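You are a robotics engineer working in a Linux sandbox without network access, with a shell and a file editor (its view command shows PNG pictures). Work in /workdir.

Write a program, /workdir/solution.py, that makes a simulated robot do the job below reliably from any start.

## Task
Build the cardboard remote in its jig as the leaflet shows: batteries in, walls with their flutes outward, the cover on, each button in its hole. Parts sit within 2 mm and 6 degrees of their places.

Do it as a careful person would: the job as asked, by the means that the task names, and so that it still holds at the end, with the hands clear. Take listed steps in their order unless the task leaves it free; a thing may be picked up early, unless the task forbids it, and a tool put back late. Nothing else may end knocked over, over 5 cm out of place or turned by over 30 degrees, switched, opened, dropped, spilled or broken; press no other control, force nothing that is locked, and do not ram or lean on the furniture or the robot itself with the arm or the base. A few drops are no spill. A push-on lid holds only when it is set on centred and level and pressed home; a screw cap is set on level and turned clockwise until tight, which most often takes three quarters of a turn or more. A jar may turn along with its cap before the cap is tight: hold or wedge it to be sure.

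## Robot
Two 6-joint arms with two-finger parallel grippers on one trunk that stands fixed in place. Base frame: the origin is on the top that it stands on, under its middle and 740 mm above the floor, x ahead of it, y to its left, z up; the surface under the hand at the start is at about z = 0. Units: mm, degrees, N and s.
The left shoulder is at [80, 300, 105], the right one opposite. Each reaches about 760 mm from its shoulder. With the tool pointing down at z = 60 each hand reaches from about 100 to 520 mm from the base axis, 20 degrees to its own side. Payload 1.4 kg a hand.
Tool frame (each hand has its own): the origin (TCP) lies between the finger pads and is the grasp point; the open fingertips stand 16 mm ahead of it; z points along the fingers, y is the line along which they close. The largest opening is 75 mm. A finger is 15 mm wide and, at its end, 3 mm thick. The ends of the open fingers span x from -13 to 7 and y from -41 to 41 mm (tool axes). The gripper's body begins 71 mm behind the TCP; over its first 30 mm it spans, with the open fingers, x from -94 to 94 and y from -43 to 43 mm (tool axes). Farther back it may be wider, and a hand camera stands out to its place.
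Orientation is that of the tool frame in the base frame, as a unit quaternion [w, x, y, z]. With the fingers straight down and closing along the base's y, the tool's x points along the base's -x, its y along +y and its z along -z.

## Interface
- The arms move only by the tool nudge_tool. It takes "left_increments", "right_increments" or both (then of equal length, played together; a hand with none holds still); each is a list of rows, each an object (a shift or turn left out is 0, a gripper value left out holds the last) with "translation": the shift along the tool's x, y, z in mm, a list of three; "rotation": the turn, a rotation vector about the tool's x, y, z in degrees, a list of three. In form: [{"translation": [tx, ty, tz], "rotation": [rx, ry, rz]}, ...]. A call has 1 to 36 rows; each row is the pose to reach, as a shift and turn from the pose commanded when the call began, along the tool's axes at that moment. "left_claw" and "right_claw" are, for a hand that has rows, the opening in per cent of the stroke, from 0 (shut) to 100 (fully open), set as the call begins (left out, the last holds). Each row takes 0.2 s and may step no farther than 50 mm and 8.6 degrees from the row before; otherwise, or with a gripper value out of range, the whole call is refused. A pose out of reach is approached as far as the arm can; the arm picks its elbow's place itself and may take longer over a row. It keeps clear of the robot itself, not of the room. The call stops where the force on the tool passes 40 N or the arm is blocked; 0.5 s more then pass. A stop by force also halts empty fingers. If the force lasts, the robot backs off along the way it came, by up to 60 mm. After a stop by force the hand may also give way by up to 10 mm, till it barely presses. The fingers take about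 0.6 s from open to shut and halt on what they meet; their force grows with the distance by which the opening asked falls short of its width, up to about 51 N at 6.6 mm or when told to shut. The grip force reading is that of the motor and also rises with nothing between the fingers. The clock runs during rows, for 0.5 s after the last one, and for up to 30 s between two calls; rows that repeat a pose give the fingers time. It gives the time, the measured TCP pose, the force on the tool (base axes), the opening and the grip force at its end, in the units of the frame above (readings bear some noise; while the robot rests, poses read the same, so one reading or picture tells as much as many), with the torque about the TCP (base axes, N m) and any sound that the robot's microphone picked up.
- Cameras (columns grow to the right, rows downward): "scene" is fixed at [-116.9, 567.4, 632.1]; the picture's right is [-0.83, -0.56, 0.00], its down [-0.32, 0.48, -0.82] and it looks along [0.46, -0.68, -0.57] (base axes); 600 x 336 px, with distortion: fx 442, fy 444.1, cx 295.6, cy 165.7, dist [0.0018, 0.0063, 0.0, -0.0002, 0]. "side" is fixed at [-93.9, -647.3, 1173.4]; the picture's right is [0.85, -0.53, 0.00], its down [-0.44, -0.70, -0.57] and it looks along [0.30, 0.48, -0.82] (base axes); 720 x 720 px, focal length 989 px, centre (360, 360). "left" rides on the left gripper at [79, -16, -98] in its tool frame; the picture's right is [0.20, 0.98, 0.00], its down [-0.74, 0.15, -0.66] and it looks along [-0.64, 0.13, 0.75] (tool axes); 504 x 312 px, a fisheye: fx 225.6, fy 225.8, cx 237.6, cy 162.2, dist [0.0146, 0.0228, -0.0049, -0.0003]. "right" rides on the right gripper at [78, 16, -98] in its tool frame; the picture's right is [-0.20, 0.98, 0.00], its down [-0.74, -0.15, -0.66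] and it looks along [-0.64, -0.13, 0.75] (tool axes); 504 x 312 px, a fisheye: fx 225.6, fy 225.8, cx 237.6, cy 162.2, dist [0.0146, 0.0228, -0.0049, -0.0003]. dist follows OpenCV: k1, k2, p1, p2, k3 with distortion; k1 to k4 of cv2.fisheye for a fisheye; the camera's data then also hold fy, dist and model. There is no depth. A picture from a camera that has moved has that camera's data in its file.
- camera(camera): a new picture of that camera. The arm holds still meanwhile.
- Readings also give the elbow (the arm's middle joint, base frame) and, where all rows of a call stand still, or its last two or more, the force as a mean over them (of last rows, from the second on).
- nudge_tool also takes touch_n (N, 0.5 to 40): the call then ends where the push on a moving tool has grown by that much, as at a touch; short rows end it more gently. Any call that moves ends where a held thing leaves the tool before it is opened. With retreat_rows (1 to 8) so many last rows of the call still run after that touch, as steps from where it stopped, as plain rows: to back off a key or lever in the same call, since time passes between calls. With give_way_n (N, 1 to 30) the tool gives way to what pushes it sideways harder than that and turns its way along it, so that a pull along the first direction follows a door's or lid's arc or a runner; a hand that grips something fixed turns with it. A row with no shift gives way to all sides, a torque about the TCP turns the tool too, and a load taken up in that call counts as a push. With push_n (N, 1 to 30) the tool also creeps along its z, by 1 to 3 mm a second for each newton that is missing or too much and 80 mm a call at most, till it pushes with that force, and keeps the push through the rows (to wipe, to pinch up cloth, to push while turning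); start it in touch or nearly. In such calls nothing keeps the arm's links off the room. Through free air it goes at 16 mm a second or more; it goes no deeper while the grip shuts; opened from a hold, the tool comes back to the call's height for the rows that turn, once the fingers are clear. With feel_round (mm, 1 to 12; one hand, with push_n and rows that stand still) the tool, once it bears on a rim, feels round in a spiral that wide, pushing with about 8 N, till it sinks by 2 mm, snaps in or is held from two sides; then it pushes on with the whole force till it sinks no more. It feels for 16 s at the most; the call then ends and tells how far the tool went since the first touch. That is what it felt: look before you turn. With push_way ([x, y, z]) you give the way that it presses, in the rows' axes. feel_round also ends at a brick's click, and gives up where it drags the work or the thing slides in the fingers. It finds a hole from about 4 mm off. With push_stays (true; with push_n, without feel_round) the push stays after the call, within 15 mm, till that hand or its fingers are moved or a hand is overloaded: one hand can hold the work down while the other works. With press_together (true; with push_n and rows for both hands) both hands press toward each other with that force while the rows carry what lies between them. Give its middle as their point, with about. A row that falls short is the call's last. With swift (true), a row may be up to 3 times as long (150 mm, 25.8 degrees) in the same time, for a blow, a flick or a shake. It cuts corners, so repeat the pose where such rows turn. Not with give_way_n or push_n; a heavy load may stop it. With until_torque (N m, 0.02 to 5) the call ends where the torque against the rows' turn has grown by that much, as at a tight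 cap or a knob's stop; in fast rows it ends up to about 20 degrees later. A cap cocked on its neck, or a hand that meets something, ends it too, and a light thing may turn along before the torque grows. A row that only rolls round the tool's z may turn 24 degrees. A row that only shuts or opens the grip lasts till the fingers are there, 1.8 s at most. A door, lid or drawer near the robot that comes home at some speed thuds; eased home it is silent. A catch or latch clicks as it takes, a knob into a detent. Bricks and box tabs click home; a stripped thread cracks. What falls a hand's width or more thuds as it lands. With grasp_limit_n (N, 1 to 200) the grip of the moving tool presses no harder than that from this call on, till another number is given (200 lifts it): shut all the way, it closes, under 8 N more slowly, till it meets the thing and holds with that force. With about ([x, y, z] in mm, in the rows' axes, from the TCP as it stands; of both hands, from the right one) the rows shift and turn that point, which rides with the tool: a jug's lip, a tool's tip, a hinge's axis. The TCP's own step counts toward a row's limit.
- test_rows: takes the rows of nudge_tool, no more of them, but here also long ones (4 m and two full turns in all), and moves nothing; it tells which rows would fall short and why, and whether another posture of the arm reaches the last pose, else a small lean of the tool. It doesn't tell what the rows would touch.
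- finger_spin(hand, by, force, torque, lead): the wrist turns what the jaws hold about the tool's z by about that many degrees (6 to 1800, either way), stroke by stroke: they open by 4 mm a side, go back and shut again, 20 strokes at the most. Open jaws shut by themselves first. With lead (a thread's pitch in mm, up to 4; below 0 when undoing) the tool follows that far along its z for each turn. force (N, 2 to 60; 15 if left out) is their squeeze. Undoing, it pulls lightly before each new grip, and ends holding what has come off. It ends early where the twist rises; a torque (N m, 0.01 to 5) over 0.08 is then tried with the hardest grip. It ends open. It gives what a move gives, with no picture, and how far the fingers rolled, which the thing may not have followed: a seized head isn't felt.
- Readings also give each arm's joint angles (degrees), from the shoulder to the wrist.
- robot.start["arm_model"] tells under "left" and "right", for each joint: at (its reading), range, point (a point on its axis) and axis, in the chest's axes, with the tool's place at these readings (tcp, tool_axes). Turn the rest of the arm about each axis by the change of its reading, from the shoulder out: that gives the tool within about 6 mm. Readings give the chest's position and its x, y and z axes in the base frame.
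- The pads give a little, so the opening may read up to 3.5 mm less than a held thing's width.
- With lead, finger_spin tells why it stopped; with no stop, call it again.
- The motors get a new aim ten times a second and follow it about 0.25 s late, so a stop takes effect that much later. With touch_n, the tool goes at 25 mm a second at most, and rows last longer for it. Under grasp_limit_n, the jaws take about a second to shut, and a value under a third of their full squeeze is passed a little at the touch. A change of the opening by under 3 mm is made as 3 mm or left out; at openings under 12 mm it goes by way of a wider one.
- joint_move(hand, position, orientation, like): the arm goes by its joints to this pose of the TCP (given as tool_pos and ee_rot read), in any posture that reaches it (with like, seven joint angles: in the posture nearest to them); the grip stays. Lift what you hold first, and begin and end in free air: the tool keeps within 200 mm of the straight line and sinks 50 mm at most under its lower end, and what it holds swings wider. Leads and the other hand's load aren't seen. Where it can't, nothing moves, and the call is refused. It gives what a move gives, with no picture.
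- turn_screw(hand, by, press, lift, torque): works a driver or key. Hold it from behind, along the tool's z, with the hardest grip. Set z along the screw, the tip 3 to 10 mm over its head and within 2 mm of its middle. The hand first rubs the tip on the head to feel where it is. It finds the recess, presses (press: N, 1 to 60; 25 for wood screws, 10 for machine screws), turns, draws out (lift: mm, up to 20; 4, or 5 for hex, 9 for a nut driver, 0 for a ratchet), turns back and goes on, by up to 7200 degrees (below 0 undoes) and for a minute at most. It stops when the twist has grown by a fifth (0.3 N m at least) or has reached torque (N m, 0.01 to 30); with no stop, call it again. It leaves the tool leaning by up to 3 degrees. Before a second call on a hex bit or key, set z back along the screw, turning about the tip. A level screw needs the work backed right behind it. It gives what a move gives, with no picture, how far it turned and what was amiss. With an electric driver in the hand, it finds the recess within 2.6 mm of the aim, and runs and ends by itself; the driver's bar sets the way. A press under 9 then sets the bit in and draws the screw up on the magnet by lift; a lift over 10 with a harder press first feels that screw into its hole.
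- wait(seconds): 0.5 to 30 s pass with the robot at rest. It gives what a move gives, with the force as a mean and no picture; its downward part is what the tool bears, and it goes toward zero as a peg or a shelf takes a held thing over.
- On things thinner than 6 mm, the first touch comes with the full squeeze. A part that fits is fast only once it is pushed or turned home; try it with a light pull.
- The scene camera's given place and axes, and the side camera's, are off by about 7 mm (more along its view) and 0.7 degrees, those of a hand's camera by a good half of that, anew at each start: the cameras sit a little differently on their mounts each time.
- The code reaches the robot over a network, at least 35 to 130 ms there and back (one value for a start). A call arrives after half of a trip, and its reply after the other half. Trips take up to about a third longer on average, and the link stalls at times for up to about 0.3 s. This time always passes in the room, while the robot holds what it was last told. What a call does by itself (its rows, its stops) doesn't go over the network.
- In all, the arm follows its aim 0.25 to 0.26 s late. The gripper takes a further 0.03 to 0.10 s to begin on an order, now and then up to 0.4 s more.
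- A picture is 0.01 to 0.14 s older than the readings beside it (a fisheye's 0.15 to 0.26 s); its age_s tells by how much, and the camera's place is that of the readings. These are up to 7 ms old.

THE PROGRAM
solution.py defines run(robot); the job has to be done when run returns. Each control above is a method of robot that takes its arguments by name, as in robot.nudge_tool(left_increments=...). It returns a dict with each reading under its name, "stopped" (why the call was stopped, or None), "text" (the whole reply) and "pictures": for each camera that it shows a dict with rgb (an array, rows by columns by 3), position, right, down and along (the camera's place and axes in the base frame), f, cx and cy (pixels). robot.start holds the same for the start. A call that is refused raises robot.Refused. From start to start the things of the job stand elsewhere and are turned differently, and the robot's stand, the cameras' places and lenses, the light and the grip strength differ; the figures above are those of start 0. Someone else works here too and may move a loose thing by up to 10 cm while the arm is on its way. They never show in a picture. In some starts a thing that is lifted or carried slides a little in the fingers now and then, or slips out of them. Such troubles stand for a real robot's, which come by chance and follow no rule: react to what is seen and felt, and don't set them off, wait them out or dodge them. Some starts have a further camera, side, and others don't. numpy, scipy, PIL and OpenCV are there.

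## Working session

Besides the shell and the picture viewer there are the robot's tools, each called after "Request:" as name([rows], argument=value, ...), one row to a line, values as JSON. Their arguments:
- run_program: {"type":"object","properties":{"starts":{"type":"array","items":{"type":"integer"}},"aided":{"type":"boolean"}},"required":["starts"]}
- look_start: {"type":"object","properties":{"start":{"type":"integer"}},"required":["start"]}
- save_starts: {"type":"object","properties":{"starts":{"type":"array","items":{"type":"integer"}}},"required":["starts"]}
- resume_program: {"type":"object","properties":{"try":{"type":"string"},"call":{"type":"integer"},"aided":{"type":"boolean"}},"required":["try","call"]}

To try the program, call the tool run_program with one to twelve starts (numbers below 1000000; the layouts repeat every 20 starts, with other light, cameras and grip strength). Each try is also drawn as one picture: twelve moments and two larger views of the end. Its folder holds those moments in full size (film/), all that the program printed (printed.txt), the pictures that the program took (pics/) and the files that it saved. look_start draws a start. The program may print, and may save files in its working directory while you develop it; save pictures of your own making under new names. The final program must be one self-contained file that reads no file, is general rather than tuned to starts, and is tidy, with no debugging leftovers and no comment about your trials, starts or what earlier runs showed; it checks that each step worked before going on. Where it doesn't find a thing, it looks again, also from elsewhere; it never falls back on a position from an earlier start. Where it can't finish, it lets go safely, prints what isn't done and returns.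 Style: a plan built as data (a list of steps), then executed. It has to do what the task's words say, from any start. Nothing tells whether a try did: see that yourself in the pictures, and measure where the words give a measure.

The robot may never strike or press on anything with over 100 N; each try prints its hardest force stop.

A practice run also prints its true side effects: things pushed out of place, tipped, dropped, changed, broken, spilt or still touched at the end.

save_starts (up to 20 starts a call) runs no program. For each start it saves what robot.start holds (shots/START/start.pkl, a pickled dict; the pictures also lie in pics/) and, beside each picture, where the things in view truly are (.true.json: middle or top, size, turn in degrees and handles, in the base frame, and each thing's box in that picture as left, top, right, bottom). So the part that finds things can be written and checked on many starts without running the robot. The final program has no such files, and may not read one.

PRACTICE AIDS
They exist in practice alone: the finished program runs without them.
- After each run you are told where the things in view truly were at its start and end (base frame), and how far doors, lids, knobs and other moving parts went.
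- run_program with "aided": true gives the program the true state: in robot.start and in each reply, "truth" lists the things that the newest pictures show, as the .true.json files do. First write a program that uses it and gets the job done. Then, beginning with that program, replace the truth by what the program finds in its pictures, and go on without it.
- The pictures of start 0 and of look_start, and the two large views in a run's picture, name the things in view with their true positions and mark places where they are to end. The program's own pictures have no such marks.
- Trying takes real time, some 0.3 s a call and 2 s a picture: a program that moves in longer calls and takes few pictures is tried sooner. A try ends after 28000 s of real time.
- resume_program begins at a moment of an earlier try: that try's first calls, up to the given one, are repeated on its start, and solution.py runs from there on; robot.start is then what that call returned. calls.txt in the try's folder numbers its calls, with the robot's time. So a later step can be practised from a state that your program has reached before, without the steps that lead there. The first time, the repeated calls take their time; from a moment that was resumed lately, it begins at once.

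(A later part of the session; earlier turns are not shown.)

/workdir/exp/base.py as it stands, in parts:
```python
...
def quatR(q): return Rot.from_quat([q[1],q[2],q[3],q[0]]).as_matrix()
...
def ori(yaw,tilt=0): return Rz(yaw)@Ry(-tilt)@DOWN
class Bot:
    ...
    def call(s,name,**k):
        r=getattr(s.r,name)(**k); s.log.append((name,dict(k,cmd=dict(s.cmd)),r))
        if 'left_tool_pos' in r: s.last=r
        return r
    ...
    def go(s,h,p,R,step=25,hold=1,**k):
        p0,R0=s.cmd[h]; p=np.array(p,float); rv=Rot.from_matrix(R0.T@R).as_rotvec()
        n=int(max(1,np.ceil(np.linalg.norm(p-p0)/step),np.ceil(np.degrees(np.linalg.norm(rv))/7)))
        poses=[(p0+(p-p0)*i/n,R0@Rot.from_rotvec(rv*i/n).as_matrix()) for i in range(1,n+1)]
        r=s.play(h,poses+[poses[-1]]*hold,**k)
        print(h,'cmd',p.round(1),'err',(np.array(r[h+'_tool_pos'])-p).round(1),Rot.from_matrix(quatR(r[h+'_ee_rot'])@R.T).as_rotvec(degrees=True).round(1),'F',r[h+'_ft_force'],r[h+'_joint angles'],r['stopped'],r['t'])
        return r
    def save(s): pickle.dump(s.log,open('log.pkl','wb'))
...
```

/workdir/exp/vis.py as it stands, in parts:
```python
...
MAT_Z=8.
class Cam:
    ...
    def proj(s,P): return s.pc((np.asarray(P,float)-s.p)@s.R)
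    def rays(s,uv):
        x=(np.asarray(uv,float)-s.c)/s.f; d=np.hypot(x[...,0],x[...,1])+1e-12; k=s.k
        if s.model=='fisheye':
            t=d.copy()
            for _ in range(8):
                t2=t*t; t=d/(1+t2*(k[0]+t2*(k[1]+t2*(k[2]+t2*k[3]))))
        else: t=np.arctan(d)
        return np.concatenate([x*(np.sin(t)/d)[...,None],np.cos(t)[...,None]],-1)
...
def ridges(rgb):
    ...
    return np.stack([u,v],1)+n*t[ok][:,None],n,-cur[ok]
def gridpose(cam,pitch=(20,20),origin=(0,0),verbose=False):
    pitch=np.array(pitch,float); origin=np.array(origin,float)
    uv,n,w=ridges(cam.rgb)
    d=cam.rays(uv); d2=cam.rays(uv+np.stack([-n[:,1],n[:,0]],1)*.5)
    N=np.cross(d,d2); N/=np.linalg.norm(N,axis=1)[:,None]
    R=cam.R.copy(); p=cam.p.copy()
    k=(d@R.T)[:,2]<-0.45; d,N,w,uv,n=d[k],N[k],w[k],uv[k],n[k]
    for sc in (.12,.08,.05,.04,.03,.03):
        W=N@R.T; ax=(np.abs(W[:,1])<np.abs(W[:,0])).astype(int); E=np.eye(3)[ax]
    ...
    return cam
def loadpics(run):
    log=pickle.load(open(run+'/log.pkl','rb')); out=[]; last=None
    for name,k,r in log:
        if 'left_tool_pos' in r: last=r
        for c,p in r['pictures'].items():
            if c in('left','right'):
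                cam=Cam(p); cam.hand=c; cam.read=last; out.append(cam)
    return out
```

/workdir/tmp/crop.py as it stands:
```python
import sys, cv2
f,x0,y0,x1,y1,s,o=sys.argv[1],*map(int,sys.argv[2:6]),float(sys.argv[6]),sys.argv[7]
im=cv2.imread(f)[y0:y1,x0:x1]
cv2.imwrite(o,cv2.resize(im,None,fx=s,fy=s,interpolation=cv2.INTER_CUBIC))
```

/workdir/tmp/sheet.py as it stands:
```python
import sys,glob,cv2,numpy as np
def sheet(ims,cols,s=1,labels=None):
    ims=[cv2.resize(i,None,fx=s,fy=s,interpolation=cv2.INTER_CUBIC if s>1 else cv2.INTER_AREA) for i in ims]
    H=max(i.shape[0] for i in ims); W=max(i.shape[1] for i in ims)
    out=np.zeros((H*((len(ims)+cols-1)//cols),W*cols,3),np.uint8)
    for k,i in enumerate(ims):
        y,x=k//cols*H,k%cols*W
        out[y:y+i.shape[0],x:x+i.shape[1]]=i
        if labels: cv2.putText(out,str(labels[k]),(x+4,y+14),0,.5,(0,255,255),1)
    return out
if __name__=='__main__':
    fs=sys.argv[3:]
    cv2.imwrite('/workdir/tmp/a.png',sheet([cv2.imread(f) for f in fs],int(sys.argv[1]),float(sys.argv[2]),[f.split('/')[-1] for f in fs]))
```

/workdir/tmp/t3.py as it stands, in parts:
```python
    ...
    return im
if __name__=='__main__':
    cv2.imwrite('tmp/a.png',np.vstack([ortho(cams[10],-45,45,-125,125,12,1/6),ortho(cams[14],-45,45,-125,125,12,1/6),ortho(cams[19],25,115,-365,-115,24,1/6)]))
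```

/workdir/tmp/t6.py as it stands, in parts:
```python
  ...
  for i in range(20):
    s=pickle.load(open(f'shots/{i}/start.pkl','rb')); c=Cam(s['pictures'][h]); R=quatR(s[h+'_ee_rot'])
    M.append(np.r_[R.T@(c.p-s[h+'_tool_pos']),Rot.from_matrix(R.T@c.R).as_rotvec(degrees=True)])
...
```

Request:
run_program(starts=[5,9,12])

```text
start 5: the program ran to its end; ended at 14 s after 14 calls; force stops 0; side effects: none; picture: runs/005_start5/film.png
truly, at the start (base frame, mm): long wall middle [399.0, 230.0, 21.0], turned 90.0 degrees; long wall middle [334.0, 230.0, 21.0], turned -90.0 degrees; short wall middle [254.0, 245.0, 21.0], turned 0.0 degrees; short wall middle [254.0, 305.0, 21.0], turned -180.0 degrees; battery middle [274.0, 165.0, 16.0], turned -134.0 degrees; battery middle [226.0, 165.0, 16.0], turned -134.0 degrees; keypad cover middle [404.0, -240.0, 20.0], turned -90.0 degrees; round button middle [270.0, 63.0, 18.0], turned 135.0 degrees; round button middle [336.0, -272.0, 18.0], turned -143.0 degrees; arrow button middle [264.0, -325.0, 18.0], turned -90.0 degrees; square button middle [489.0, -293.0, 7.0], turned 41.0 degrees; square button middle [281.0, -283.0, 18.0], turned 51.0 degrees; square button middle [313.0, -306.0, 18.0], turned 61.0 degrees; square button middle [332.0, -217.0, 18.0], turned -34.0 degrees; bar button middle [287.0, -240.0, 18.0], turned -155.0 degrees; bar button middle [262.0, -84.0, 18.0], turned 59.0 degrees
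truly, at the end (base frame, mm): long wall middle [399.0, 230.0, 21.0], turned 90.0 degrees; long wall middle [334.0, 230.0, 21.0], turned -90.0 degrees; short wall middle [254.0, 245.0, 21.0], turned 0.0 degrees; short wall middle [254.0, 305.0, 21.0], turned -180.0 degrees; battery middle [274.0, 165.0, 16.0], turned -134.0 degrees; battery middle [226.0, 165.0, 16.0], turned -134.0 degrees; keypad cover middle [404.0, -240.0, 20.0], turned -90.0 degrees; round button middle [270.0, 63.0, 18.0], turned 135.0 degrees; round button middle [336.0, -272.0, 18.0], turned -143.0 degrees; arrow button middle [264.0, -325.0, 18.0], turned -90.0 degrees; square button middle [489.0, -293.0, 7.0], turned 41.0 degrees; square button middle [281.0, -283.0, 18.0], turned 51.0 degrees; square button middle [313.0, -306.0, 18.0], turned 61.0 degrees; square button middle [332.0, -217.0, 18.0], turned -34.0 degrees; bar button middle [287.0, -240.0, 18.0], turned -155.0 degrees; bar button middle [262.0, -84.0, 18.0], turned 59.0 degrees
left cmd [250. 520.  90.] err [-1.6 -3.4  2.3] [-0.2  0.5 -0.2] F [-0.6, -1.4, 0.6] [-48.3, 13.7, 0.0, 96.7, 70.1, 90.3, -3.5] None 3.0
right cmd [ 250. -520.   90.] err [-3.1  2.5  1.6] [0.9 1.2 0.1] F [-3.2, 2.9, -1.4] [-48.5, 14.5, 0.0, 96.0, 70.9, 90.4, -3.6] None 6.0
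75.0 75.0 0.1
45.0 45.0 0.1
19.0 19.0 0.0
0.0 0.0 38.0

start 9: the program ran to its end; ended at 14 s after 14 calls; force stops 0; side effects: none; picture: runs/005_start9/film.png
truly, at the start (base frame, mm): long wall middle [399.0, 230.0, 21.0], turned 90.0 degrees; long wall middle [334.0, 230.0, 21.0], turned -90.0 degrees; short wall middle [254.0, 245.0, 21.0], turned 0.0 degrees; short wall middle [254.0, 305.0, 21.0], turned 180.0 degrees; battery middle [274.0, 165.0, 16.0], turned -137.0 degrees; battery middle [226.0, 165.0, 16.0], turned -137.0 degrees; keypad cover middle [404.0, -240.0, 20.0], turned -90.0 degrees; round button middle [268.0, -92.0, 18.0], turned 26.0 degrees; round button middle [348.0, -353.0, 18.0], turned -100.0 degrees; arrow button middle [289.0, -323.0, 18.0], turned -113.0 degrees; square button middle [460.0, -230.0, 18.0], turned -156.0 degrees; square button middle [274.0, 33.0, 18.0], turned 94.0 degrees; square button middle [275.0, -247.0, 18.0], turned -169.0 degrees; square button middle [337.0, -324.0, 18.0], turned 177.0 degrees; bar button middle [269.0, -191.0, 18.0], turned 104.0 degrees; bar button middle [273.0, -11.0, 18.0], turned 19.0 degrees
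truly, at the end (base frame, mm): long wall middle [399.0, 230.0, 21.0], turned 90.0 degrees; long wall middle [334.0, 230.0, 21.0], turned -90.0 degrees; short wall middle [254.0, 245.0, 21.0], turned 0.0 degrees; short wall middle [254.0, 305.0, 21.0], turned 180.0 degrees; battery middle [274.0, 165.0, 16.0], turned -137.0 degrees; battery middle [226.0, 165.0, 16.0], turned -137.0 degrees; keypad cover middle [404.0, -240.0, 20.0], turned -90.0 degrees; round button middle [268.0, -92.0, 18.0], turned 26.0 degrees; round button middle [348.0, -353.0, 18.0], turned -100.0 degrees; arrow button middle [289.0, -323.0, 18.0], turned -113.0 degrees; square button middle [460.0, -230.0, 18.0], turned -156.0 degrees; square button middle [274.0, 33.0, 18.0], turned 94.0 degrees; square button middle [275.0, -247.0, 18.0], turned -169.0 degrees; square button middle [337.0, -324.0, 18.0], turned 177.0 degrees; bar button middle [269.0, -191.0, 18.0], turned 104.0 degrees; bar button middle [273.0, -11.0, 18.0], turned 19.0 degrees
left cmd [250. 520.  90.] err [-2.4 -4.2 -0.5] [-0.7  0.8  0.4] F [-2.5, -2.8, -1.0] [-48.4, 14.1, 0.0, 97.0, 70.0, 90.1, -3.1] None 3.1
right cmd [ 250. -520.   90.] err [-1.1  4.5  3.9] [ 0.1  0.8 -0. ] F [-0.4, 3.0, 0.3] [-48.0, 13.7, 0.0, 96.4, 70.6, 90.5, -3.0] None 6.1
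75.1 75.1 0.0
44.9 44.9 0.1
19.0 19.0 0.0
0.0 0.0 44.2

start 12: the program ran to its end; ended at 14 s after 14 calls; force stops 0; side effects: none; picture: runs/005_start12/film.png
truly, at the start (base frame, mm): long wall middle [399.0, 230.0, 21.0], turned 90.0 degrees; long wall middle [334.0, 230.0, 21.0], turned -90.0 degrees; short wall middle [254.0, 245.0, 21.0], turned 0.0 degrees; short wall middle [254.0, 305.0, 21.0], turned 180.0 degrees; battery middle [274.0, 165.0, 16.0], turned -137.0 degrees; battery middle [226.0, 165.0, 16.0], turned -137.0 degrees; keypad cover middle [404.0, -240.0, 20.0], turned -90.0 degrees; round button middle [266.0, -10.0, 18.0], turned 170.0 degrees; round button middle [272.0, -108.0, 18.0], turned -134.0 degrees; arrow button middle [290.0, -339.0, 18.0], turned 25.0 degrees; square button middle [351.0, -283.0, 18.0], turned -9.0 degrees; square button middle [295.0, -167.0, 18.0], turned -132.0 degrees; square button middle [457.0, -309.0, 18.0], turned -156.0 degrees; square button middle [354.0, -221.0, 18.0], turned -70.0 degrees; bar button middle [275.0, -235.0, 18.0], turned -104.0 degrees; bar button middle [244.0, -145.0, 18.0], turned -157.0 degrees
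truly, at the end (base frame, mm): long wall middle [399.0, 230.0, 21.0], turned 90.0 degrees; long wall middle [334.0, 230.0, 21.0], turned -90.0 degrees; short wall middle [254.0, 245.0, 21.0], turned 0.0 degrees; short wall middle [254.0, 305.0, 21.0], turned 180.0 degrees; battery middle [274.0, 165.0, 16.0], turned -137.0 degrees; battery middle [226.0, 165.0, 16.0], turned -137.0 degrees; keypad cover middle [404.0, -240.0, 20.0], turned -90.0 degrees; round button middle [266.0, -10.0, 18.0], turned 170.0 degrees; round button middle [272.0, -108.0, 18.0], turned -134.0 degrees; arrow button middle [290.0, -339.0, 18.0], turned 25.0 degrees; square button middle [351.0, -283.0, 18.0], turned -9.0 degrees; square button middle [295.0, -167.0, 18.0], turned -132.0 degrees; square button middle [457.0, -309.0, 18.0], turned -156.0 degrees; square button middle [354.0, -221.0, 18.0], turned -70.0 degrees; bar button middle [275.0, -235.0, 18.0], turned -104.0 degrees; bar button middle [244.0, -145.0, 18.0], turned -157.0 degrees
left cmd [250. 520.  90.] err [-3.6 -4.6  2.7] [-0.7  1.   0. ] F [-1.8, -3.8, -1.5] [-48.4, 13.8, 0.0, 96.7, 70.6, 90.3, -3.4] None 3.0
right cmd [ 250. -520.   90.] err [-2.6  2.6  1.2] [ 0.8  1.  -0.4] F [-1.5, 1.6, -1.1] [-48.6, 14.5, 0.0, 96.1, 70.7, 90.3, -3.2] None 6.0
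75.0 75.0 0.1
45.0 45.0 0.1
19.0 19.0 0.1
0.0 0.0 39.5
```

```bash
cd /workdir
python3 tmp/sheet.py 2 1.6 $(ls runs/005_start5/pics/*left.png | sed -n '2p;4,5p') $(ls runs/005_start5/pics/*right.png | sed -n '2p')
```

```text
(no output)
```

View /workdir/tmp/a.png

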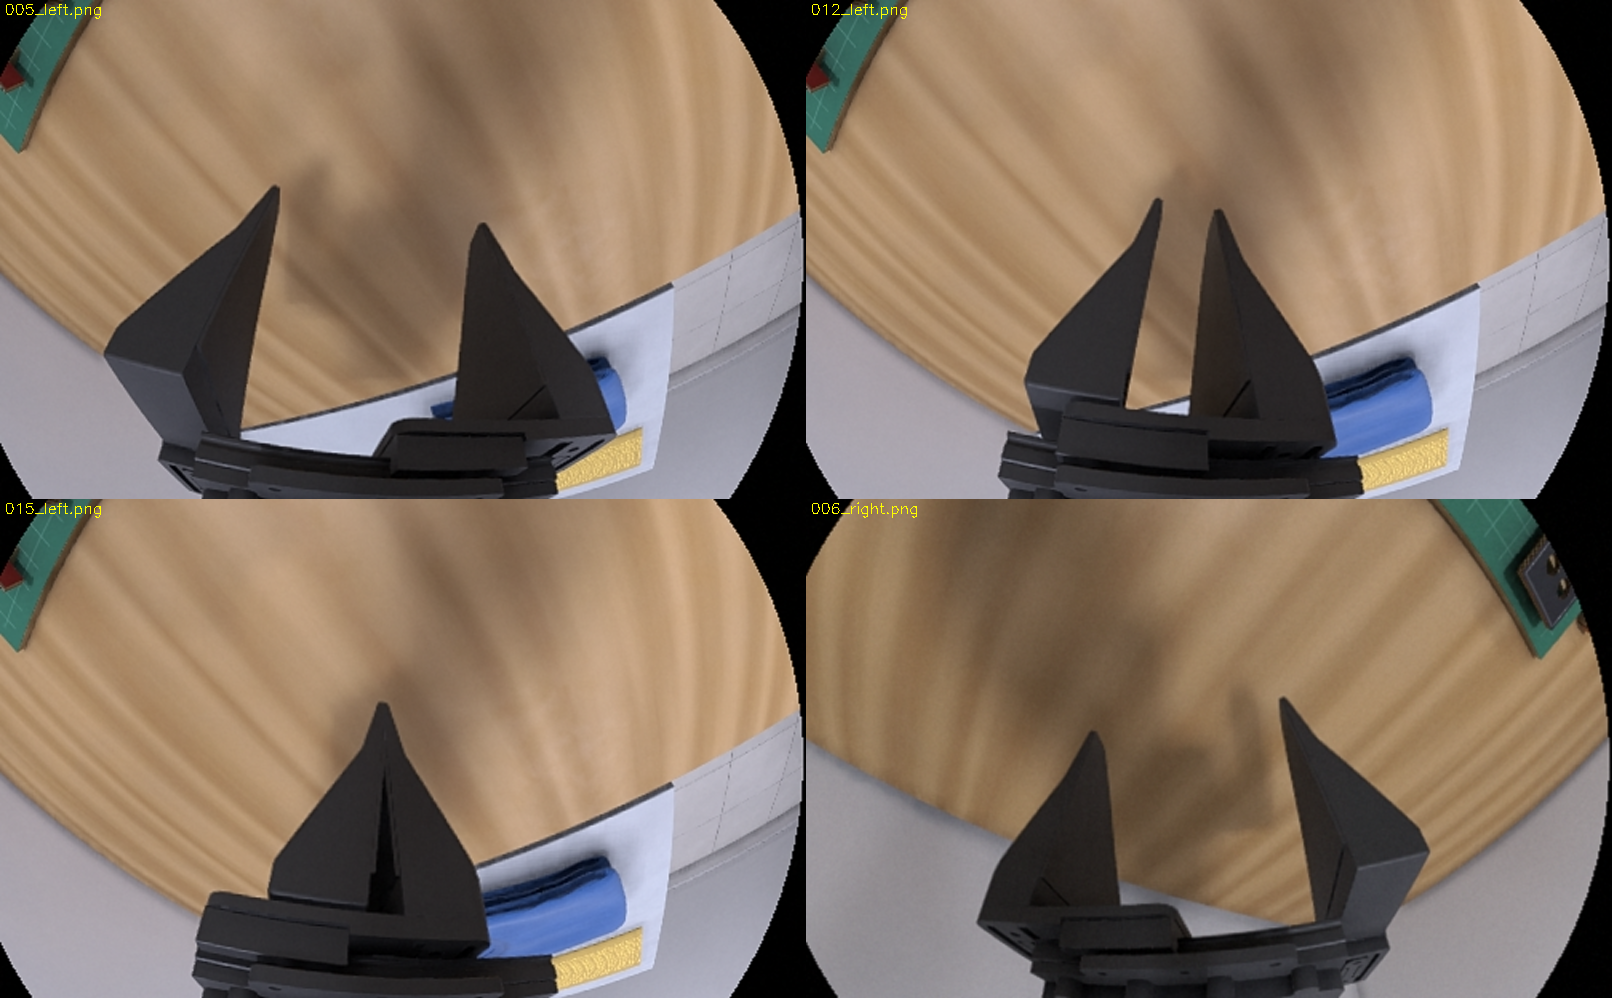

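```bash
cd /workdir; cat exp/base.py > solution.py; cat >> solution.py <<'E'
def run(robot):
    b=Bot(robot)
    def pic(*hs):
        for h in hs: b.call('camera',camera=h)
    try:
        L,R='left','right'
        for h,p,yaw,tilt in [(L,[345,230,65],0,15),(L,[345,160,65],0,15),(L,[410,230,65],0,20),(L,[410,170,65],0,20),(L,[410,290,65],0,20),(L,[380,230,60],0,0),
                (L,[254,300,65],-90,15),(L,[254,235,65],-90,20),(L,[250,150,55],-90,15),(L,[339,70,50],-90,15),(L,[339,30,50],-90,0),(L,[350,70,50],0,15),(L,[390,70,50],0,0),(L,[285,165,55],0,15),
                (R,[400,-240,60],0,25),(R,[400,-170,60],0,25),(R,[400,-310,60],0,25),(R,[450,-240,55],0,0),(R,[450,-290,55],0,0),(R,[450,-190,55],0,0),(R,[404,-330,60],80,10),(R,[350,-60,55],0,15)]:
            b.go(h,p,ori(yaw,tilt)); pic(h)
        b.go(L,[339,10,50],ori(0),left_claw=15)
        b.go(R,[339,-55,60],ori(90,25)); pic(L,R)
        b.go(R,[339,-75,60],ori(90,20)); b.go(L,[339,20,50],ori(-45),left_claw=40); pic(L,R)
        b.go(L,[339,75,60],ori(-90,25),left_claw=100);  b.go(R,[339,-30,50],ori(0),right_claw=15); b.go(L,[339,35,60],ori(-90,25)); pic(L,R)
    finally:
        b.save()
E
sed -i 's/^        print(h,.cmd.*$/        pass/' solution.py
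```

```text
(no output)
```

Request:
run_program(starts=[5])

```text
start 5: the program ran to its end; ended at 61 s after 57 calls; force stops 0; side effects: none; picture: runs/006_start5/film.png
truly, at the start (base frame, mm): long wall middle [399.0, 230.0, 21.0], turned 90.0 degrees; long wall middle [334.0, 230.0, 21.0], turned -90.0 degrees; short wall middle [254.0, 245.0, 21.0], turned 0.0 degrees; short wall middle [254.0, 305.0, 21.0], turned -180.0 degrees; battery middle [274.0, 165.0, 16.0], turned -134.0 degrees; battery middle [226.0, 165.0, 16.0], turned -134.0 degrees; keypad cover middle [404.0, -240.0, 20.0], turned -90.0 degrees; round button middle [270.0, 63.0, 18.0], turned 135.0 degrees; round button middle [336.0, -272.0, 18.0], turned -143.0 degrees; arrow button middle [264.0, -325.0, 18.0], turned -90.0 degrees; square button middle [489.0, -293.0, 7.0], turned 41.0 degrees; square button middle [281.0, -283.0, 18.0], turned 51.0 degrees; square button middle [313.0, -306.0, 18.0], turned 61.0 degrees; square button middle [332.0, -217.0, 18.0], turned -34.0 degrees; bar button middle [287.0, -240.0, 18.0], turned -155.0 degrees; bar button middle [262.0, -84.0, 18.0], turned 59.0 degrees
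truly, at the end (base frame, mm): long wall middle [399.0, 230.0, 21.0], turned 90.0 degrees; long wall middle [334.0, 230.0, 21.0], turned -90.0 degrees; short wall middle [254.0, 245.0, 21.0], turned 0.0 degrees; short wall middle [254.0, 305.0, 21.0], turned -180.0 degrees; battery middle [274.0, 165.0, 16.0], turned -134.0 degrees; battery middle [226.0, 165.0, 16.0], turned -134.0 degrees; keypad cover middle [404.0, -240.0, 20.0], turned -90.0 degrees; round button middle [270.0, 63.0, 18.0], turned 135.0 degrees; round button middle [336.0, -272.0, 18.0], turned -143.0 degrees; arrow button middle [264.0, -325.0, 18.0], turned -90.0 degrees; square button middle [489.0, -293.0, 7.0], turned 41.0 degrees; square button middle [281.0, -283.0, 18.0], turned 51.0 degrees; square button middle [313.0, -306.0, 18.0], turned 61.0 degrees; square button middle [332.0, -217.0, 18.0], turned -34.0 degrees; bar button middle [287.0, -240.0, 18.0], turned -155.0 degrees; bar button middle [262.0, -84.0, 18.0], turned 59.0 degrees
```

```bash
cd /workdir; python3 - <<'E'
s=open('exp/vis.py').read()
a=s.index('def gridpose'); b=s.index('def loadpics')
new='''def grid_turn(N,w,R):
    for sc in (.12,.08,.06,.05,.04,.04):
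        W=N@R.T; E=np.eye(3)[(np.abs(W[:,1])<np.abs(W[:,0])).astype(int)]
        r=(W*E).sum(1); J=np.cross(W,E); wt=w/(1+(r/sc)**2)**2
        R=Rot.from_rotvec(-np.linalg.solve((J.T*wt)@J+np.eye(3),(J.T*wt)@r)).as_matrix()@R
    return R
def grid_lock(d,N,w,R,p,f):
    p=p.copy(); W=N@R.T; ax=(np.abs(W[:,0])<np.abs(W[:,1])).astype(int); i=np.arange(len(d))
    w=w*(np.abs(W[i,1-ax])<.2)
    W=d@R.T; q=W[i,ax]/-W[:,2]; near=w*W[:,2]**8
    hs=p[2]-MAT_Z+np.arange(-20,20,1.)
    S=[(near[ax==a]*np.exp(2j*np.pi*hs[:,None]*q[ax==a]/20)).sum(1) for a in (0,1)]
    j=np.argmax(abs(S[0])+abs(S[1])); p[2]=hs[j]+MAT_Z
    for a in (0,1): p[a]+=(-np.angle(S[a][j])/2/np.pi*20-p[a])%20-10
    for sc,pw in ((3,12),(3,10),(2.5,8),(2,6),(2,4),(1.5,3),(1.2,2),(1,1),(.7,0),(.5,0),(.5,0),(.5,0)):
        W=d@R.T; h=p[2]-MAT_Z; x=p[ax]+h*W[i,ax]/-W[:,2]
        line=np.floor(x/20)*20+10
        M=np.zeros_like(W); M[i,ax]=h; M[:,2]=line-p[ax]; nr=np.linalg.norm(M,axis=1)/f
        r=(M*W).sum(1)/nr
        Jp=np.zeros_like(W); Jp[i,ax]=-W[:,2]; Jp[:,2]=W[i,ax]
        J=np.hstack([Jp,np.cross(W,M)])/nr[:,None]
        wt=w*np.abs(W[:,2])**pw/(1+(r/sc)**2)**2
        H=(J.T*wt)@J+np.diag([1e-3]*3+[10]*3)
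        x=-np.linalg.solve(H,(J.T*wt)@r); p+=x[:3]; R=Rot.from_rotvec(x[3:]).as_matrix()@R
    inl=(np.abs(r)<.7)&(w>0)
    return dict(R=R,p=p,n=(w>0).sum(),inl=inl.sum(),rms=np.sqrt(np.mean(r[inl]**2)),r=r,ax=ax,line=line,w=w,H=H)
def gridpose(cam,J=(0,0)):
    J=np.r_[J,0]; cam.p0=cam.p0-J; cam.p=cam.p-J
    uv,n,w=ridges(cam.rgb); w=np.minimum(w,.04)/.04
    d=cam.rays(uv); d2=cam.rays(uv+np.stack([-n[:,1],n[:,0]],1)*.5)
    N=np.cross(d,d2); N/=np.linalg.norm(N,axis=1)[:,None]
    k=(d@cam.R.T)[:,2]<-0.4; d,N,w,uv=d[k],N[k],w[k],uv[k]
    best=None
    for R in (grid_turn(N,w,cam.R),cam.R):
        f=grid_lock(d,N,w,R,cam.p,cam.f[0])
        if best is None or f['inl']>best['inl']: best=f
        if f['inl']>.88*f['n']: break
    cam.R,cam.p,cam.fit=best['R'],best['p'],dict(best,uv=uv)
    return cam
'''
open('exp/vis.py','w').write(s[:a]+new+s[b:])
E
cat > tmp/t2.py <<'E'
import sys,time; sys.path.insert(0,'exp'); sys.path.insert(0,'tmp'); from vis import *; from sheet import sheet
np.set_printoptions(precision=1,suppress=True,linewidth=200)
for run,J in(('003_start2',(389,50)),('006_start5',(339,0))):
  cams=loadpics('runs/'+run)
  for i,c in enumerate(cams):
    t=time.time(); gridpose(c,J); f=c.fit
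    if run[2]=='6' or f['inl']<.9*f['n']: print(i,c.hand[0],c.p0,c.p-c.p0,Rot.from_matrix(c.R@c.R0.T).as_rotvec(degrees=True),f['n'],f['inl'],round(f['rms'],2))
  pickle.dump(cams,open(f'tmp/cams{run[2]}.pkl','wb'))
ix=[2,5,8,9,16,25]
cv2.imwrite('tmp/a.png',sheet([cams[i].rgb[:230,30:470,::-1] for i in ix],2,2,ix))
E
python3 tmp/t2.py
```

```text
0 r [ -19.4 -280.6  223.8] [-3.3 10.   5.5] [ 0.4  0.  -2.1] 1722 1645 0.21
1 l [-21.1 279.7 228.4] [ 4.4  8.8 -2.2] [-1.5 -0.5 -0.5] 1860 1807 0.21
2 l [-93.8 215.4 140. ] [ 4.7  9.5 -0.8] [-1.2 -0.  -0.7] 2278 2213 0.19
3 l [-95.3 145.4 141.7] [ 4.8  9.7 -0.7] [-1.   0.2 -0.7] 2550 2480 0.21
4 l [-40.5 213.7 133.3] [ 4.1  8.6 -0.1] [-1. -0. -1.] 2220 2153 0.18
5 l [-39.9 156.7 133.3] [ 4.9 10.2 -0.2] [-1.   0.1 -0.8] 2599 2531 0.19
6 l [-35.  271.9 129.8] [ 4.2  8.5 -0.4] [-1.  -0.2 -1. ] 1655 1606 0.17
7 l [-40.4 217.1 160.6] [ 5.   9.9 -2.6] [-1.3 -0.3 -0.3] 2607 2538 0.17
8 l [-98.4 399.9 140.5] [ 2.4 -1.  -3.3] [-1.3 -0.9 -0.3] 1839 1726 0.22
9 l [-101.2  345.7  131.6] [ 1.7 -0.1 -2.7] [-1.1 -0.6 -0.3] 2384 2226 0.2
10 l [-109.6  256.1  129.2] [ 1.8  0.3 -3.2] [-0.8 -0.  -0.4] 2526 2404 0.2
11 l [-18.2 174.4 126.8] [ 2.8  1.  -3. ] [-0.6  0.2 -0.5] 3024 2883 0.18
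12 l [-17.2 112.7 151.2] [ 3.5  1.6 -5.5] [-0.7  0.6 -0.3] 3200 3024 0.19
13 l [-91.7  51.9 125.2] [ 4.1  8.7 -1.2] [-0.6  0.5 -1. ] 2780 2689 0.21
14 l [-31.5  54.  151.8] [ 4.5  8.6 -2.3] [-1.   0.1 -0.6] 3054 2968 0.19
15 l [-155.7  145.8  131.7] [ 3.6  8.3 -1.2] [-0.9  0.3 -0.9] 3292 3103 0.19
16 r [ -49.3 -226.7  118.3] [-6.1  8.2  3.7] [ 0.9  0.2 -1.9] 1849 1746 0.17
17 r [ -51.5 -157.1  119.5] [-7.1  8.2  3.1] [ 0.7  0.3 -1.9] 2309 2188 0.19
18 r [ -52.3 -292.6  117.5] [-7.6 -9.2  3.2] [ 0.9 -0.  -1.8] 1117 1076 0.16
19 r [  29.6 -229.4  156.6] [ -2.6 -11.4   6. ] [ 0.1  0.2 -2.3] 1606 1475 0.17
20 r [  31.8 -275.6  154.2] [-3.4 -9.5  5.9] [ 0.2  0.2 -2.1] 1107 943 0.18
21 r [  31.8 -177.2  153.6] [-2.6  7.9  5.6] [ 0.   0.2 -2.3] 2172 2030 0.17
22 r [  34.9 -419.2  141.9] [-6.5  1.6  3.5] [ 0.3  0.  -2. ] 1594 1477 0.21
23 r [-91.7 -47.4 134.5] [ -5.6 -12.4   3.4] [-0.   0.4 -2.1] 3122 2926 0.24
24 l [-118.3   76.1  140.7] [ 5.4  9.9 -1.9] [-0.7  0.2 -0.5] 3366 3175 0.2
25 r [ -18.  -168.5  115.8] [-5.8 -2.4  2. ] [-0.6  0.8 -1.7] 2303 2165 0.21
26 l [-106.5  144.6  142.6] [ 5.5  5.5 -3. ] [-0.7  0.5 -0.4] 3871 3732 0.18
27 r [ -17.3 -181.2  125.8] [-5.7 -1.8  2.6] [-0.5  0.7 -1.8] 2511 2373 0.21
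28 l [-55.4 231.8 114.7] [ 2.1  1.  -1.3] [-0.6 -0.1 -0.7] 2273 2180 0.2
29 r [-79.1 -16.2 154.8] [ -2.4 -11.1   3.9] [-0.6  0.2 -2.3] 4195 3836 0.23
```

View /workdir/tmp/a.png

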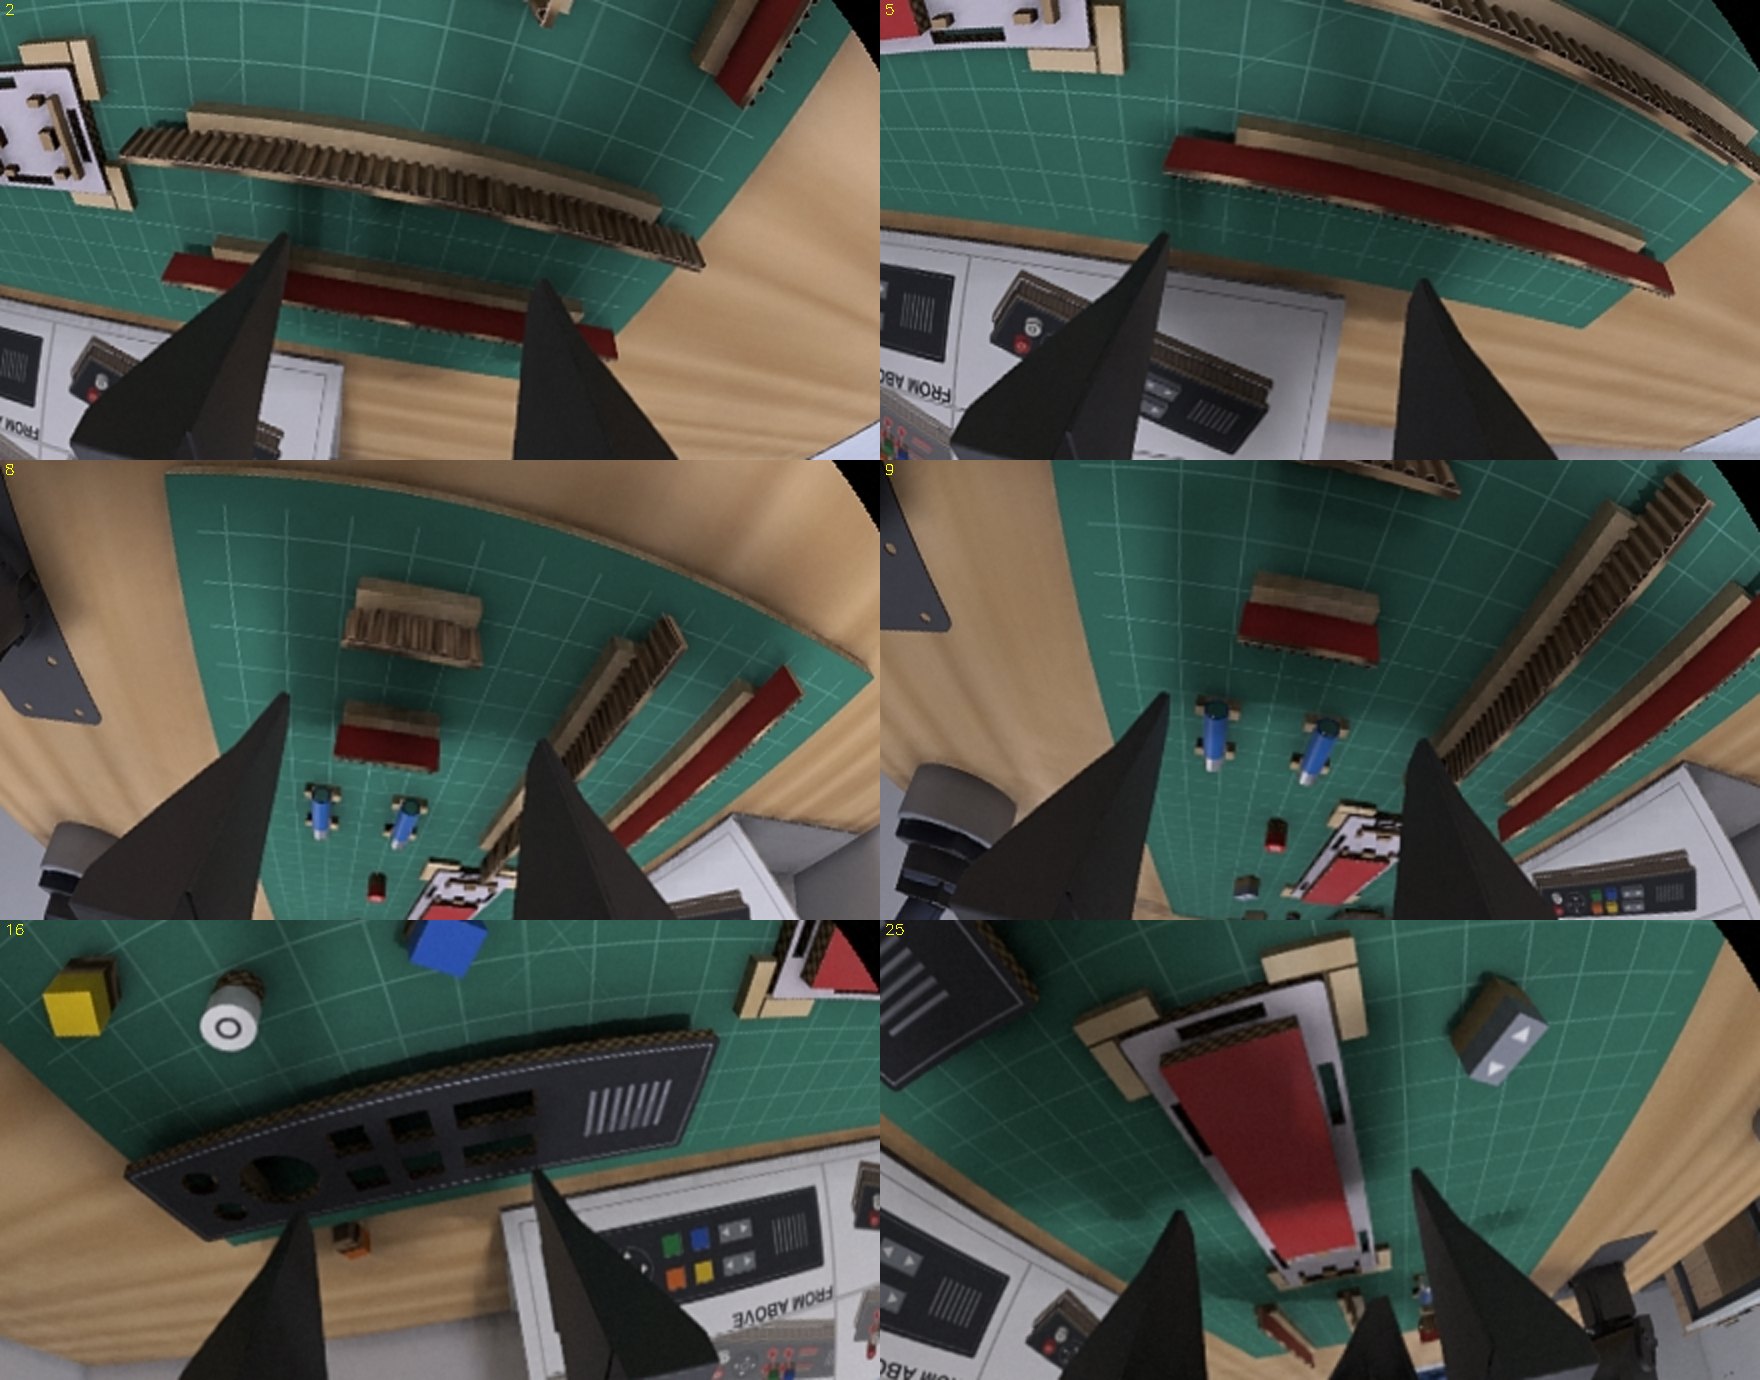

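```bash
cd /workdir; cat > tmp/t8.py <<'E'
import sys; sys.path.insert(0,'exp'); sys.path.insert(0,'tmp'); from base import *; from vis import *; from sheet import sheet
cams=pickle.load(open('tmp/cams6.pkl','rb'))
for i in (18,19,20,23,29): cams[i].p[1]+=20
pickle.dump(cams,open('tmp/cams6b.pkl','wb'))
MOUNT={'left':(np.array([78.7,-16.2,-97.85]),Rot.from_rotvec([-34.335,-27.958,74.71],degrees=True).as_matrix()),'right':(np.array([78.7,16.2,-97.85]),Rot.from_rotvec([-29.505,-36.24,96.81],degrees=True).as_matrix())}
def tool(c):
    mp,mR=MOUNT[c.hand]; R=c.R@mR.T; return c.p-R@mp,R
def plane(c,o,eu,ev,u0,u1,v0,v1,res,tick=10,gain=1):
    U,V=np.meshgrid(np.arange(u0,u1,res),np.arange(v0,v1,res))
    uv=c.proj(np.array(o)+U[...,None]*np.array(eu)+V[...,None]*np.array(ev)).astype(np.float32)
    im=cv2.convertScaleAbs(cv2.remap(c.rgb,uv[...,0],uv[...,1],cv2.INTER_CUBIC)[...,::-1].copy(),alpha=gain)
    for u in range(int(np.ceil(u0/tick))*tick,u1,tick):
        a=int(round((u-u0)/res)); cv2.putText(im,str(u),(a-10,10),0,.35,(0,255,255))
        for v in range(int(np.ceil(v0/tick))*tick,v1,tick): cv2.circle(im,(a,int(round((v-v0)/res))),1,(255,255,0),-1)
    for v in range(int(np.ceil(v0/tick))*tick,v1,tick): cv2.putText(im,str(v),(0,int((v-v0)/res)+4),0,.35,(0,255,255))
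    return im
if __name__=='__main__':
    ims=[]
    for a,b in((25,24),(28,29)):
        p,R=tool(cams[b]); ims.append(plane(cams[a],p,R[:,0],R[:,2],-90,50,-90,40,.3,gain=1.5))
    s=pickle.load(open('shots/7/start.pkl','rb')); c=Cam(s['pictures']['side']); R=quatR(s['left_ee_rot'])
    ims.append(plane(c,s['left_tool_pos']+R[:,1]*37,R[:,0],R[:,2],-110,50,-90,40,.3,gain=1.5))
    cv2.imwrite('tmp/a.png',sheet(ims,3))
E
python3 tmp/t8.py
```

```text
(no output)
```

View /workdir/tmp/a.png

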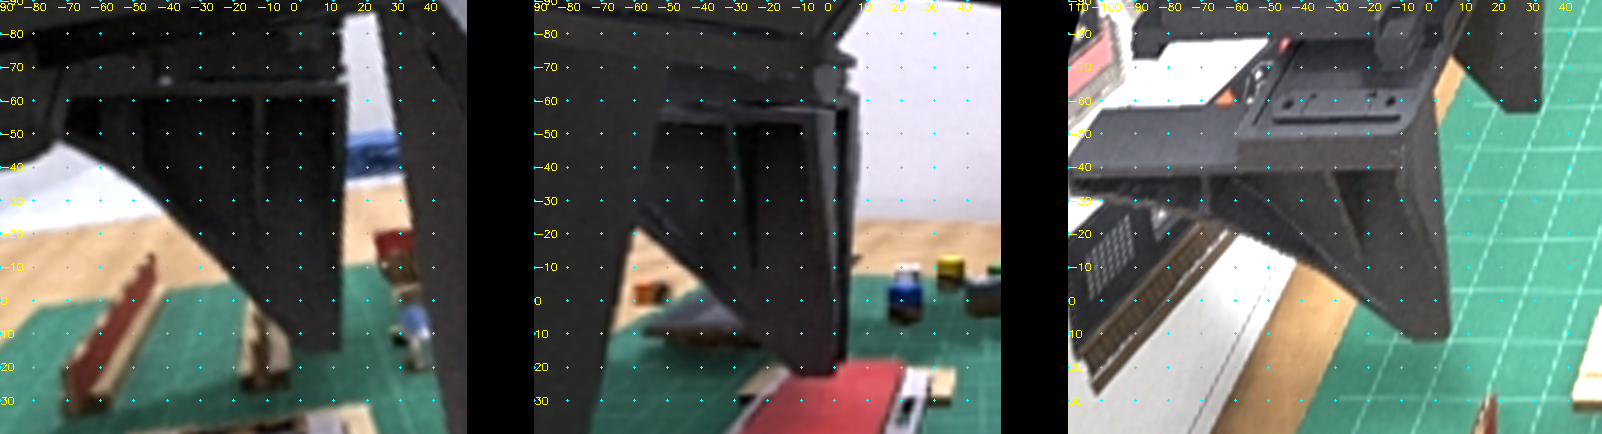

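```bash
cd /workdir; cat > tmp/fing.py <<'E'
import sys; sys.path.insert(0,'exp'); sys.path.insert(0,'tmp'); from base import *; from vis import *; from sheet import sheet
from t8 import MOUNT
from scipy.optimize import least_squares
np.set_printoptions(precision=2,suppress=True,linewidth=200)
V0=np.array([[-60,0,-39],[-47,0,-30],[-33,0,-17],[-20,0,-3],[-12,0,7],[-6,0,16],[6.5,0,16],[6.5,2.5,16],[7,5,5],[7,7.5,-6],[7,12,-14],[7,21,-28],[7,29,-42],[7,35,-53]],float)
def samples(V):
    seg=[];t=[]
    for i in range(len(V)-1):
        L=np.linalg.norm(V0[i+1]-V0[i]); n=max(2,int(L/(3 if i<5 else 1.2)))
        seg+=[i]*n; t+=list((np.arange(n)+.5)/n)
    return np.array(seg),np.array(t)
seg,tt=samples(V0)
def project(c,V,x,w):
    mp,mR=MOUNT[c.hand]; R=Rot.from_rotvec(x[3:],degrees=True).as_matrix()@mR; p=mp+x[:3]
    U=[];N=[]
    for s in(1,-1):
        W=(V+[0,w/2,0])*[1,s,1]; D=W[seg+1]-W[seg]; P=W[seg]+D*tt[:,None]
        u=c.pc((P-p)@R); d=c.pc((P+D*.01-p)@R)-u; d/=np.linalg.norm(d,axis=1)[:,None]
        U.append(u); N.append(np.stack([d[:,1],-d[:,0]],1)*s)
    return np.vstack(U),np.vstack(N)
def samp(g,uv): return ndi.map_coordinates(g,[uv[...,1],uv[...,0]],order=1,mode='nearest')
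def search(c,u,n,rad):
    s=np.arange(-rad-2,rad+2.01,.25); pr=samp(c.g,u[:,None]+n[:,None]*s[:,None])
    g=(pr[:,12:-4]-pr[:,4:-12]); s=s[8:-8]
    sc=np.minimum(g,1e9)/(pr[:,:-16]+15)*np.exp(-.5*(s/rad)**2)
    j=np.clip(sc.argmax(1),4,len(s)-5); i=np.arange(len(u))
    for _ in range(6): j=np.clip(j+(g[i,j+1]>g[i,j])-1*(g[i,j-1]>g[i,j]),4,len(s)-5)
    a,b,d=g[i,j-3],g[i,j],g[i,j+3]
    off=s[j]+.75*np.clip(.5*(a-d)/np.minimum(a-2*b+d,-1e-6),-1,1)
    return u+n*off[:,None],(b>10)&(pr[i,j]<100)
data=[]
for i in range(20):
    s=pickle.load(open(f'shots/{i}/start.pkl','rb'))
    for h in('left','right'):
        c=Cam(s['pictures'][h]); c.hand=h; c.w=75.; cs=[c]
        for run in {5:['005_start5','006_start5'],9:['005_start9'],12:['005_start12'],2:['003_start2']}.get(i,[]):
            for c in loadpics('runs/'+run)[2:]:
                c.w=c.read[h+'_gripper_width']
                if c.hand==h and c.w>40 and len(cs)<6: cs.append(c)
        for c in cs: c.g=cv2.GaussianBlur(c.rgb.astype(np.float32).max(2),(0,0),.6)
        data.append(cs)
X=np.zeros((len(data),6)); V=V0.copy()
for it,rad in enumerate((8,6,5,4,3,2,2,2)):
    if it in(0,2,4):
      for k,cs in enumerate(data):
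        c=cs[0]; L=np.log(cv2.GaussianBlur(c.g,(0,0),1.5)+20); best=-1e9
        u0,n=project(c,V,np.zeros(6),c.w); Jx=np.array([project(c,V,np.eye(6)[a],c.w)[0]-u0 for a in range(3)])
        G=np.array(np.meshgrid(*[np.arange(-9,9.1,1.5)]*3)).reshape(3,-1).T
        u=u0+np.einsum('ga,anc->gnc',G,Jx); X[k]=np.r_[G[np.minimum(samp(L,u+n*2.5)-samp(L,u-n*2.5),.5).sum(1).argmax()],0,0,0]
    obs=[[ (lambda u,n:(n,)+search(c,u,n,rad))(*project(c,V,X[k],c.w)) for c in cs] for k,cs in enumerate(data)]
    for gn in range(3):
        nv=V.size; n=nv+X.size; H=np.zeros((n,n)); g=np.zeros(n); allr=[]
        for k,cs in enumerate(data):
            def res(z): return np.concatenate([((project(c,z[:nv].reshape(-1,3),z[nv:],c.w)[0]-o[1])*o[0]).sum(1)[o[2]] for c,o in zip(cs,obs[k])])
            z=np.r_[V.ravel(),X[k]]; r=res(z); J=np.array([(res(z+e*.01)-r)/.01 for e in np.eye(len(z))]).T
            w=1/(1+(r/(rad/4))**2)**2/.3**2; ix=np.r_[np.arange(nv),nv+6*k+np.arange(6)]
            H[np.ix_(ix,ix)]+=(J.T*w)@J; g[ix]+=(J.T*w)@r; allr.append(r)
        sv=np.ones_like(V)*[2,2,.05]; sv[:7,1]=.7; sv[5:7,1]=.02; sv[6,0]=.05; sv[7:,0]=.5
        pw=np.r_[sv.ravel(),np.tile([3,3,3,.3,.3,.3],len(X))]**-2.
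        d=-np.linalg.solve(H+np.diag(pw),g+pw*np.r_[(V-V0).ravel(),X.ravel()]); V+=d[:nv].reshape(-1,3); X+=d[nv:].reshape(-1,6)
    print(it,np.median(np.abs(np.concatenate(allr))),flush=True)
print(V); print(X[::2].mean(0),X[1::2].mean(0),X.std(0)); print(np.array([np.median(np.abs(r)) for r in allr])); print(X[[4,5,10,11]]); print(np.sqrt(np.diag(np.linalg.inv((H+np.diag(pw))[-6:,-6:]))))
pickle.dump((V,X),open('tmp/fing.pkl','wb'))
ims=[]
for k,j in((10,1),(11,2),(3,0),(6,0)):
    c=data[k][j]; im=cv2.resize(c.rgb[...,::-1],None,fx=2,fy=2); u,n=project(c,V,X[k],c.w)
    for p in u: cv2.circle(im,tuple(np.round(p*2+.5).astype(int)),0,(0,0,255),-1)
    ims.append(im[200:520,120:820])
cv2.imwrite('tmp/a.png',sheet(ims,2))
E
time python3 tmp/fing.py
```

```text
0 0.22171282290140243
1 0.13205970490979002
2 0.1539011676830453
3 0.12206000376704726
4 0.1200748313435971
5 0.09335967368017925
6 0.09280141767348693
7 0.09242309494768705
[[-54.75   2.77 -39.  ]
 [-45.79   2.09 -30.  ]
 [-34.08   1.3  -17.  ]
 [-21.19   0.34  -2.99]
 [-12.52   0.06   6.99]
 [ -3.6   -0.    16.07]
 [  6.51   0.05  16.03]
 [  7.27   2.48  16.  ]
 [  7.15   4.64   4.99]
 [  6.87   6.69  -6.13]
 [  7.32   8.37 -13.81]
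 [  7.04  14.66 -28.  ]
 [  7.16  20.49 -42.17]
 [  3.03  28.39 -52.98]]
[ 0.98 -0.11  0.53 -0.24 -0.01 -0.02] [ 1.57 -0.56 -0.26  0.01 -0.03 -0.15] [2.96 2.4  3.91 0.26 0.16 0.22]
[0.1  0.09 0.11 0.1  0.09 0.1  0.07 0.1  0.13 0.08 0.1  0.09 0.1  0.09 0.09 0.09 0.12 0.11 0.1  0.09 0.09 0.1  0.09 0.1  0.08 0.08 0.09 0.09 0.07 0.09 0.09 0.09 0.11 0.08 0.09 0.1  0.12 0.08 0.1
 0.07]
[[ 2.76 -1.48  4.7  -0.33 -0.02 -0.18]
 [ 1.63 -4.07  1.79  0.36  0.05 -0.07]
 [-4.45  0.94  3.59 -0.05  0.03 -0.26]
 [ 5.33  1.55 -4.5   0.17  0.15  0.3 ]]
[0.11 0.27 0.12 0.06 0.06 0.1 ]
real	0m17.569s
user	0m27.575s
sys	0m0.322s
```

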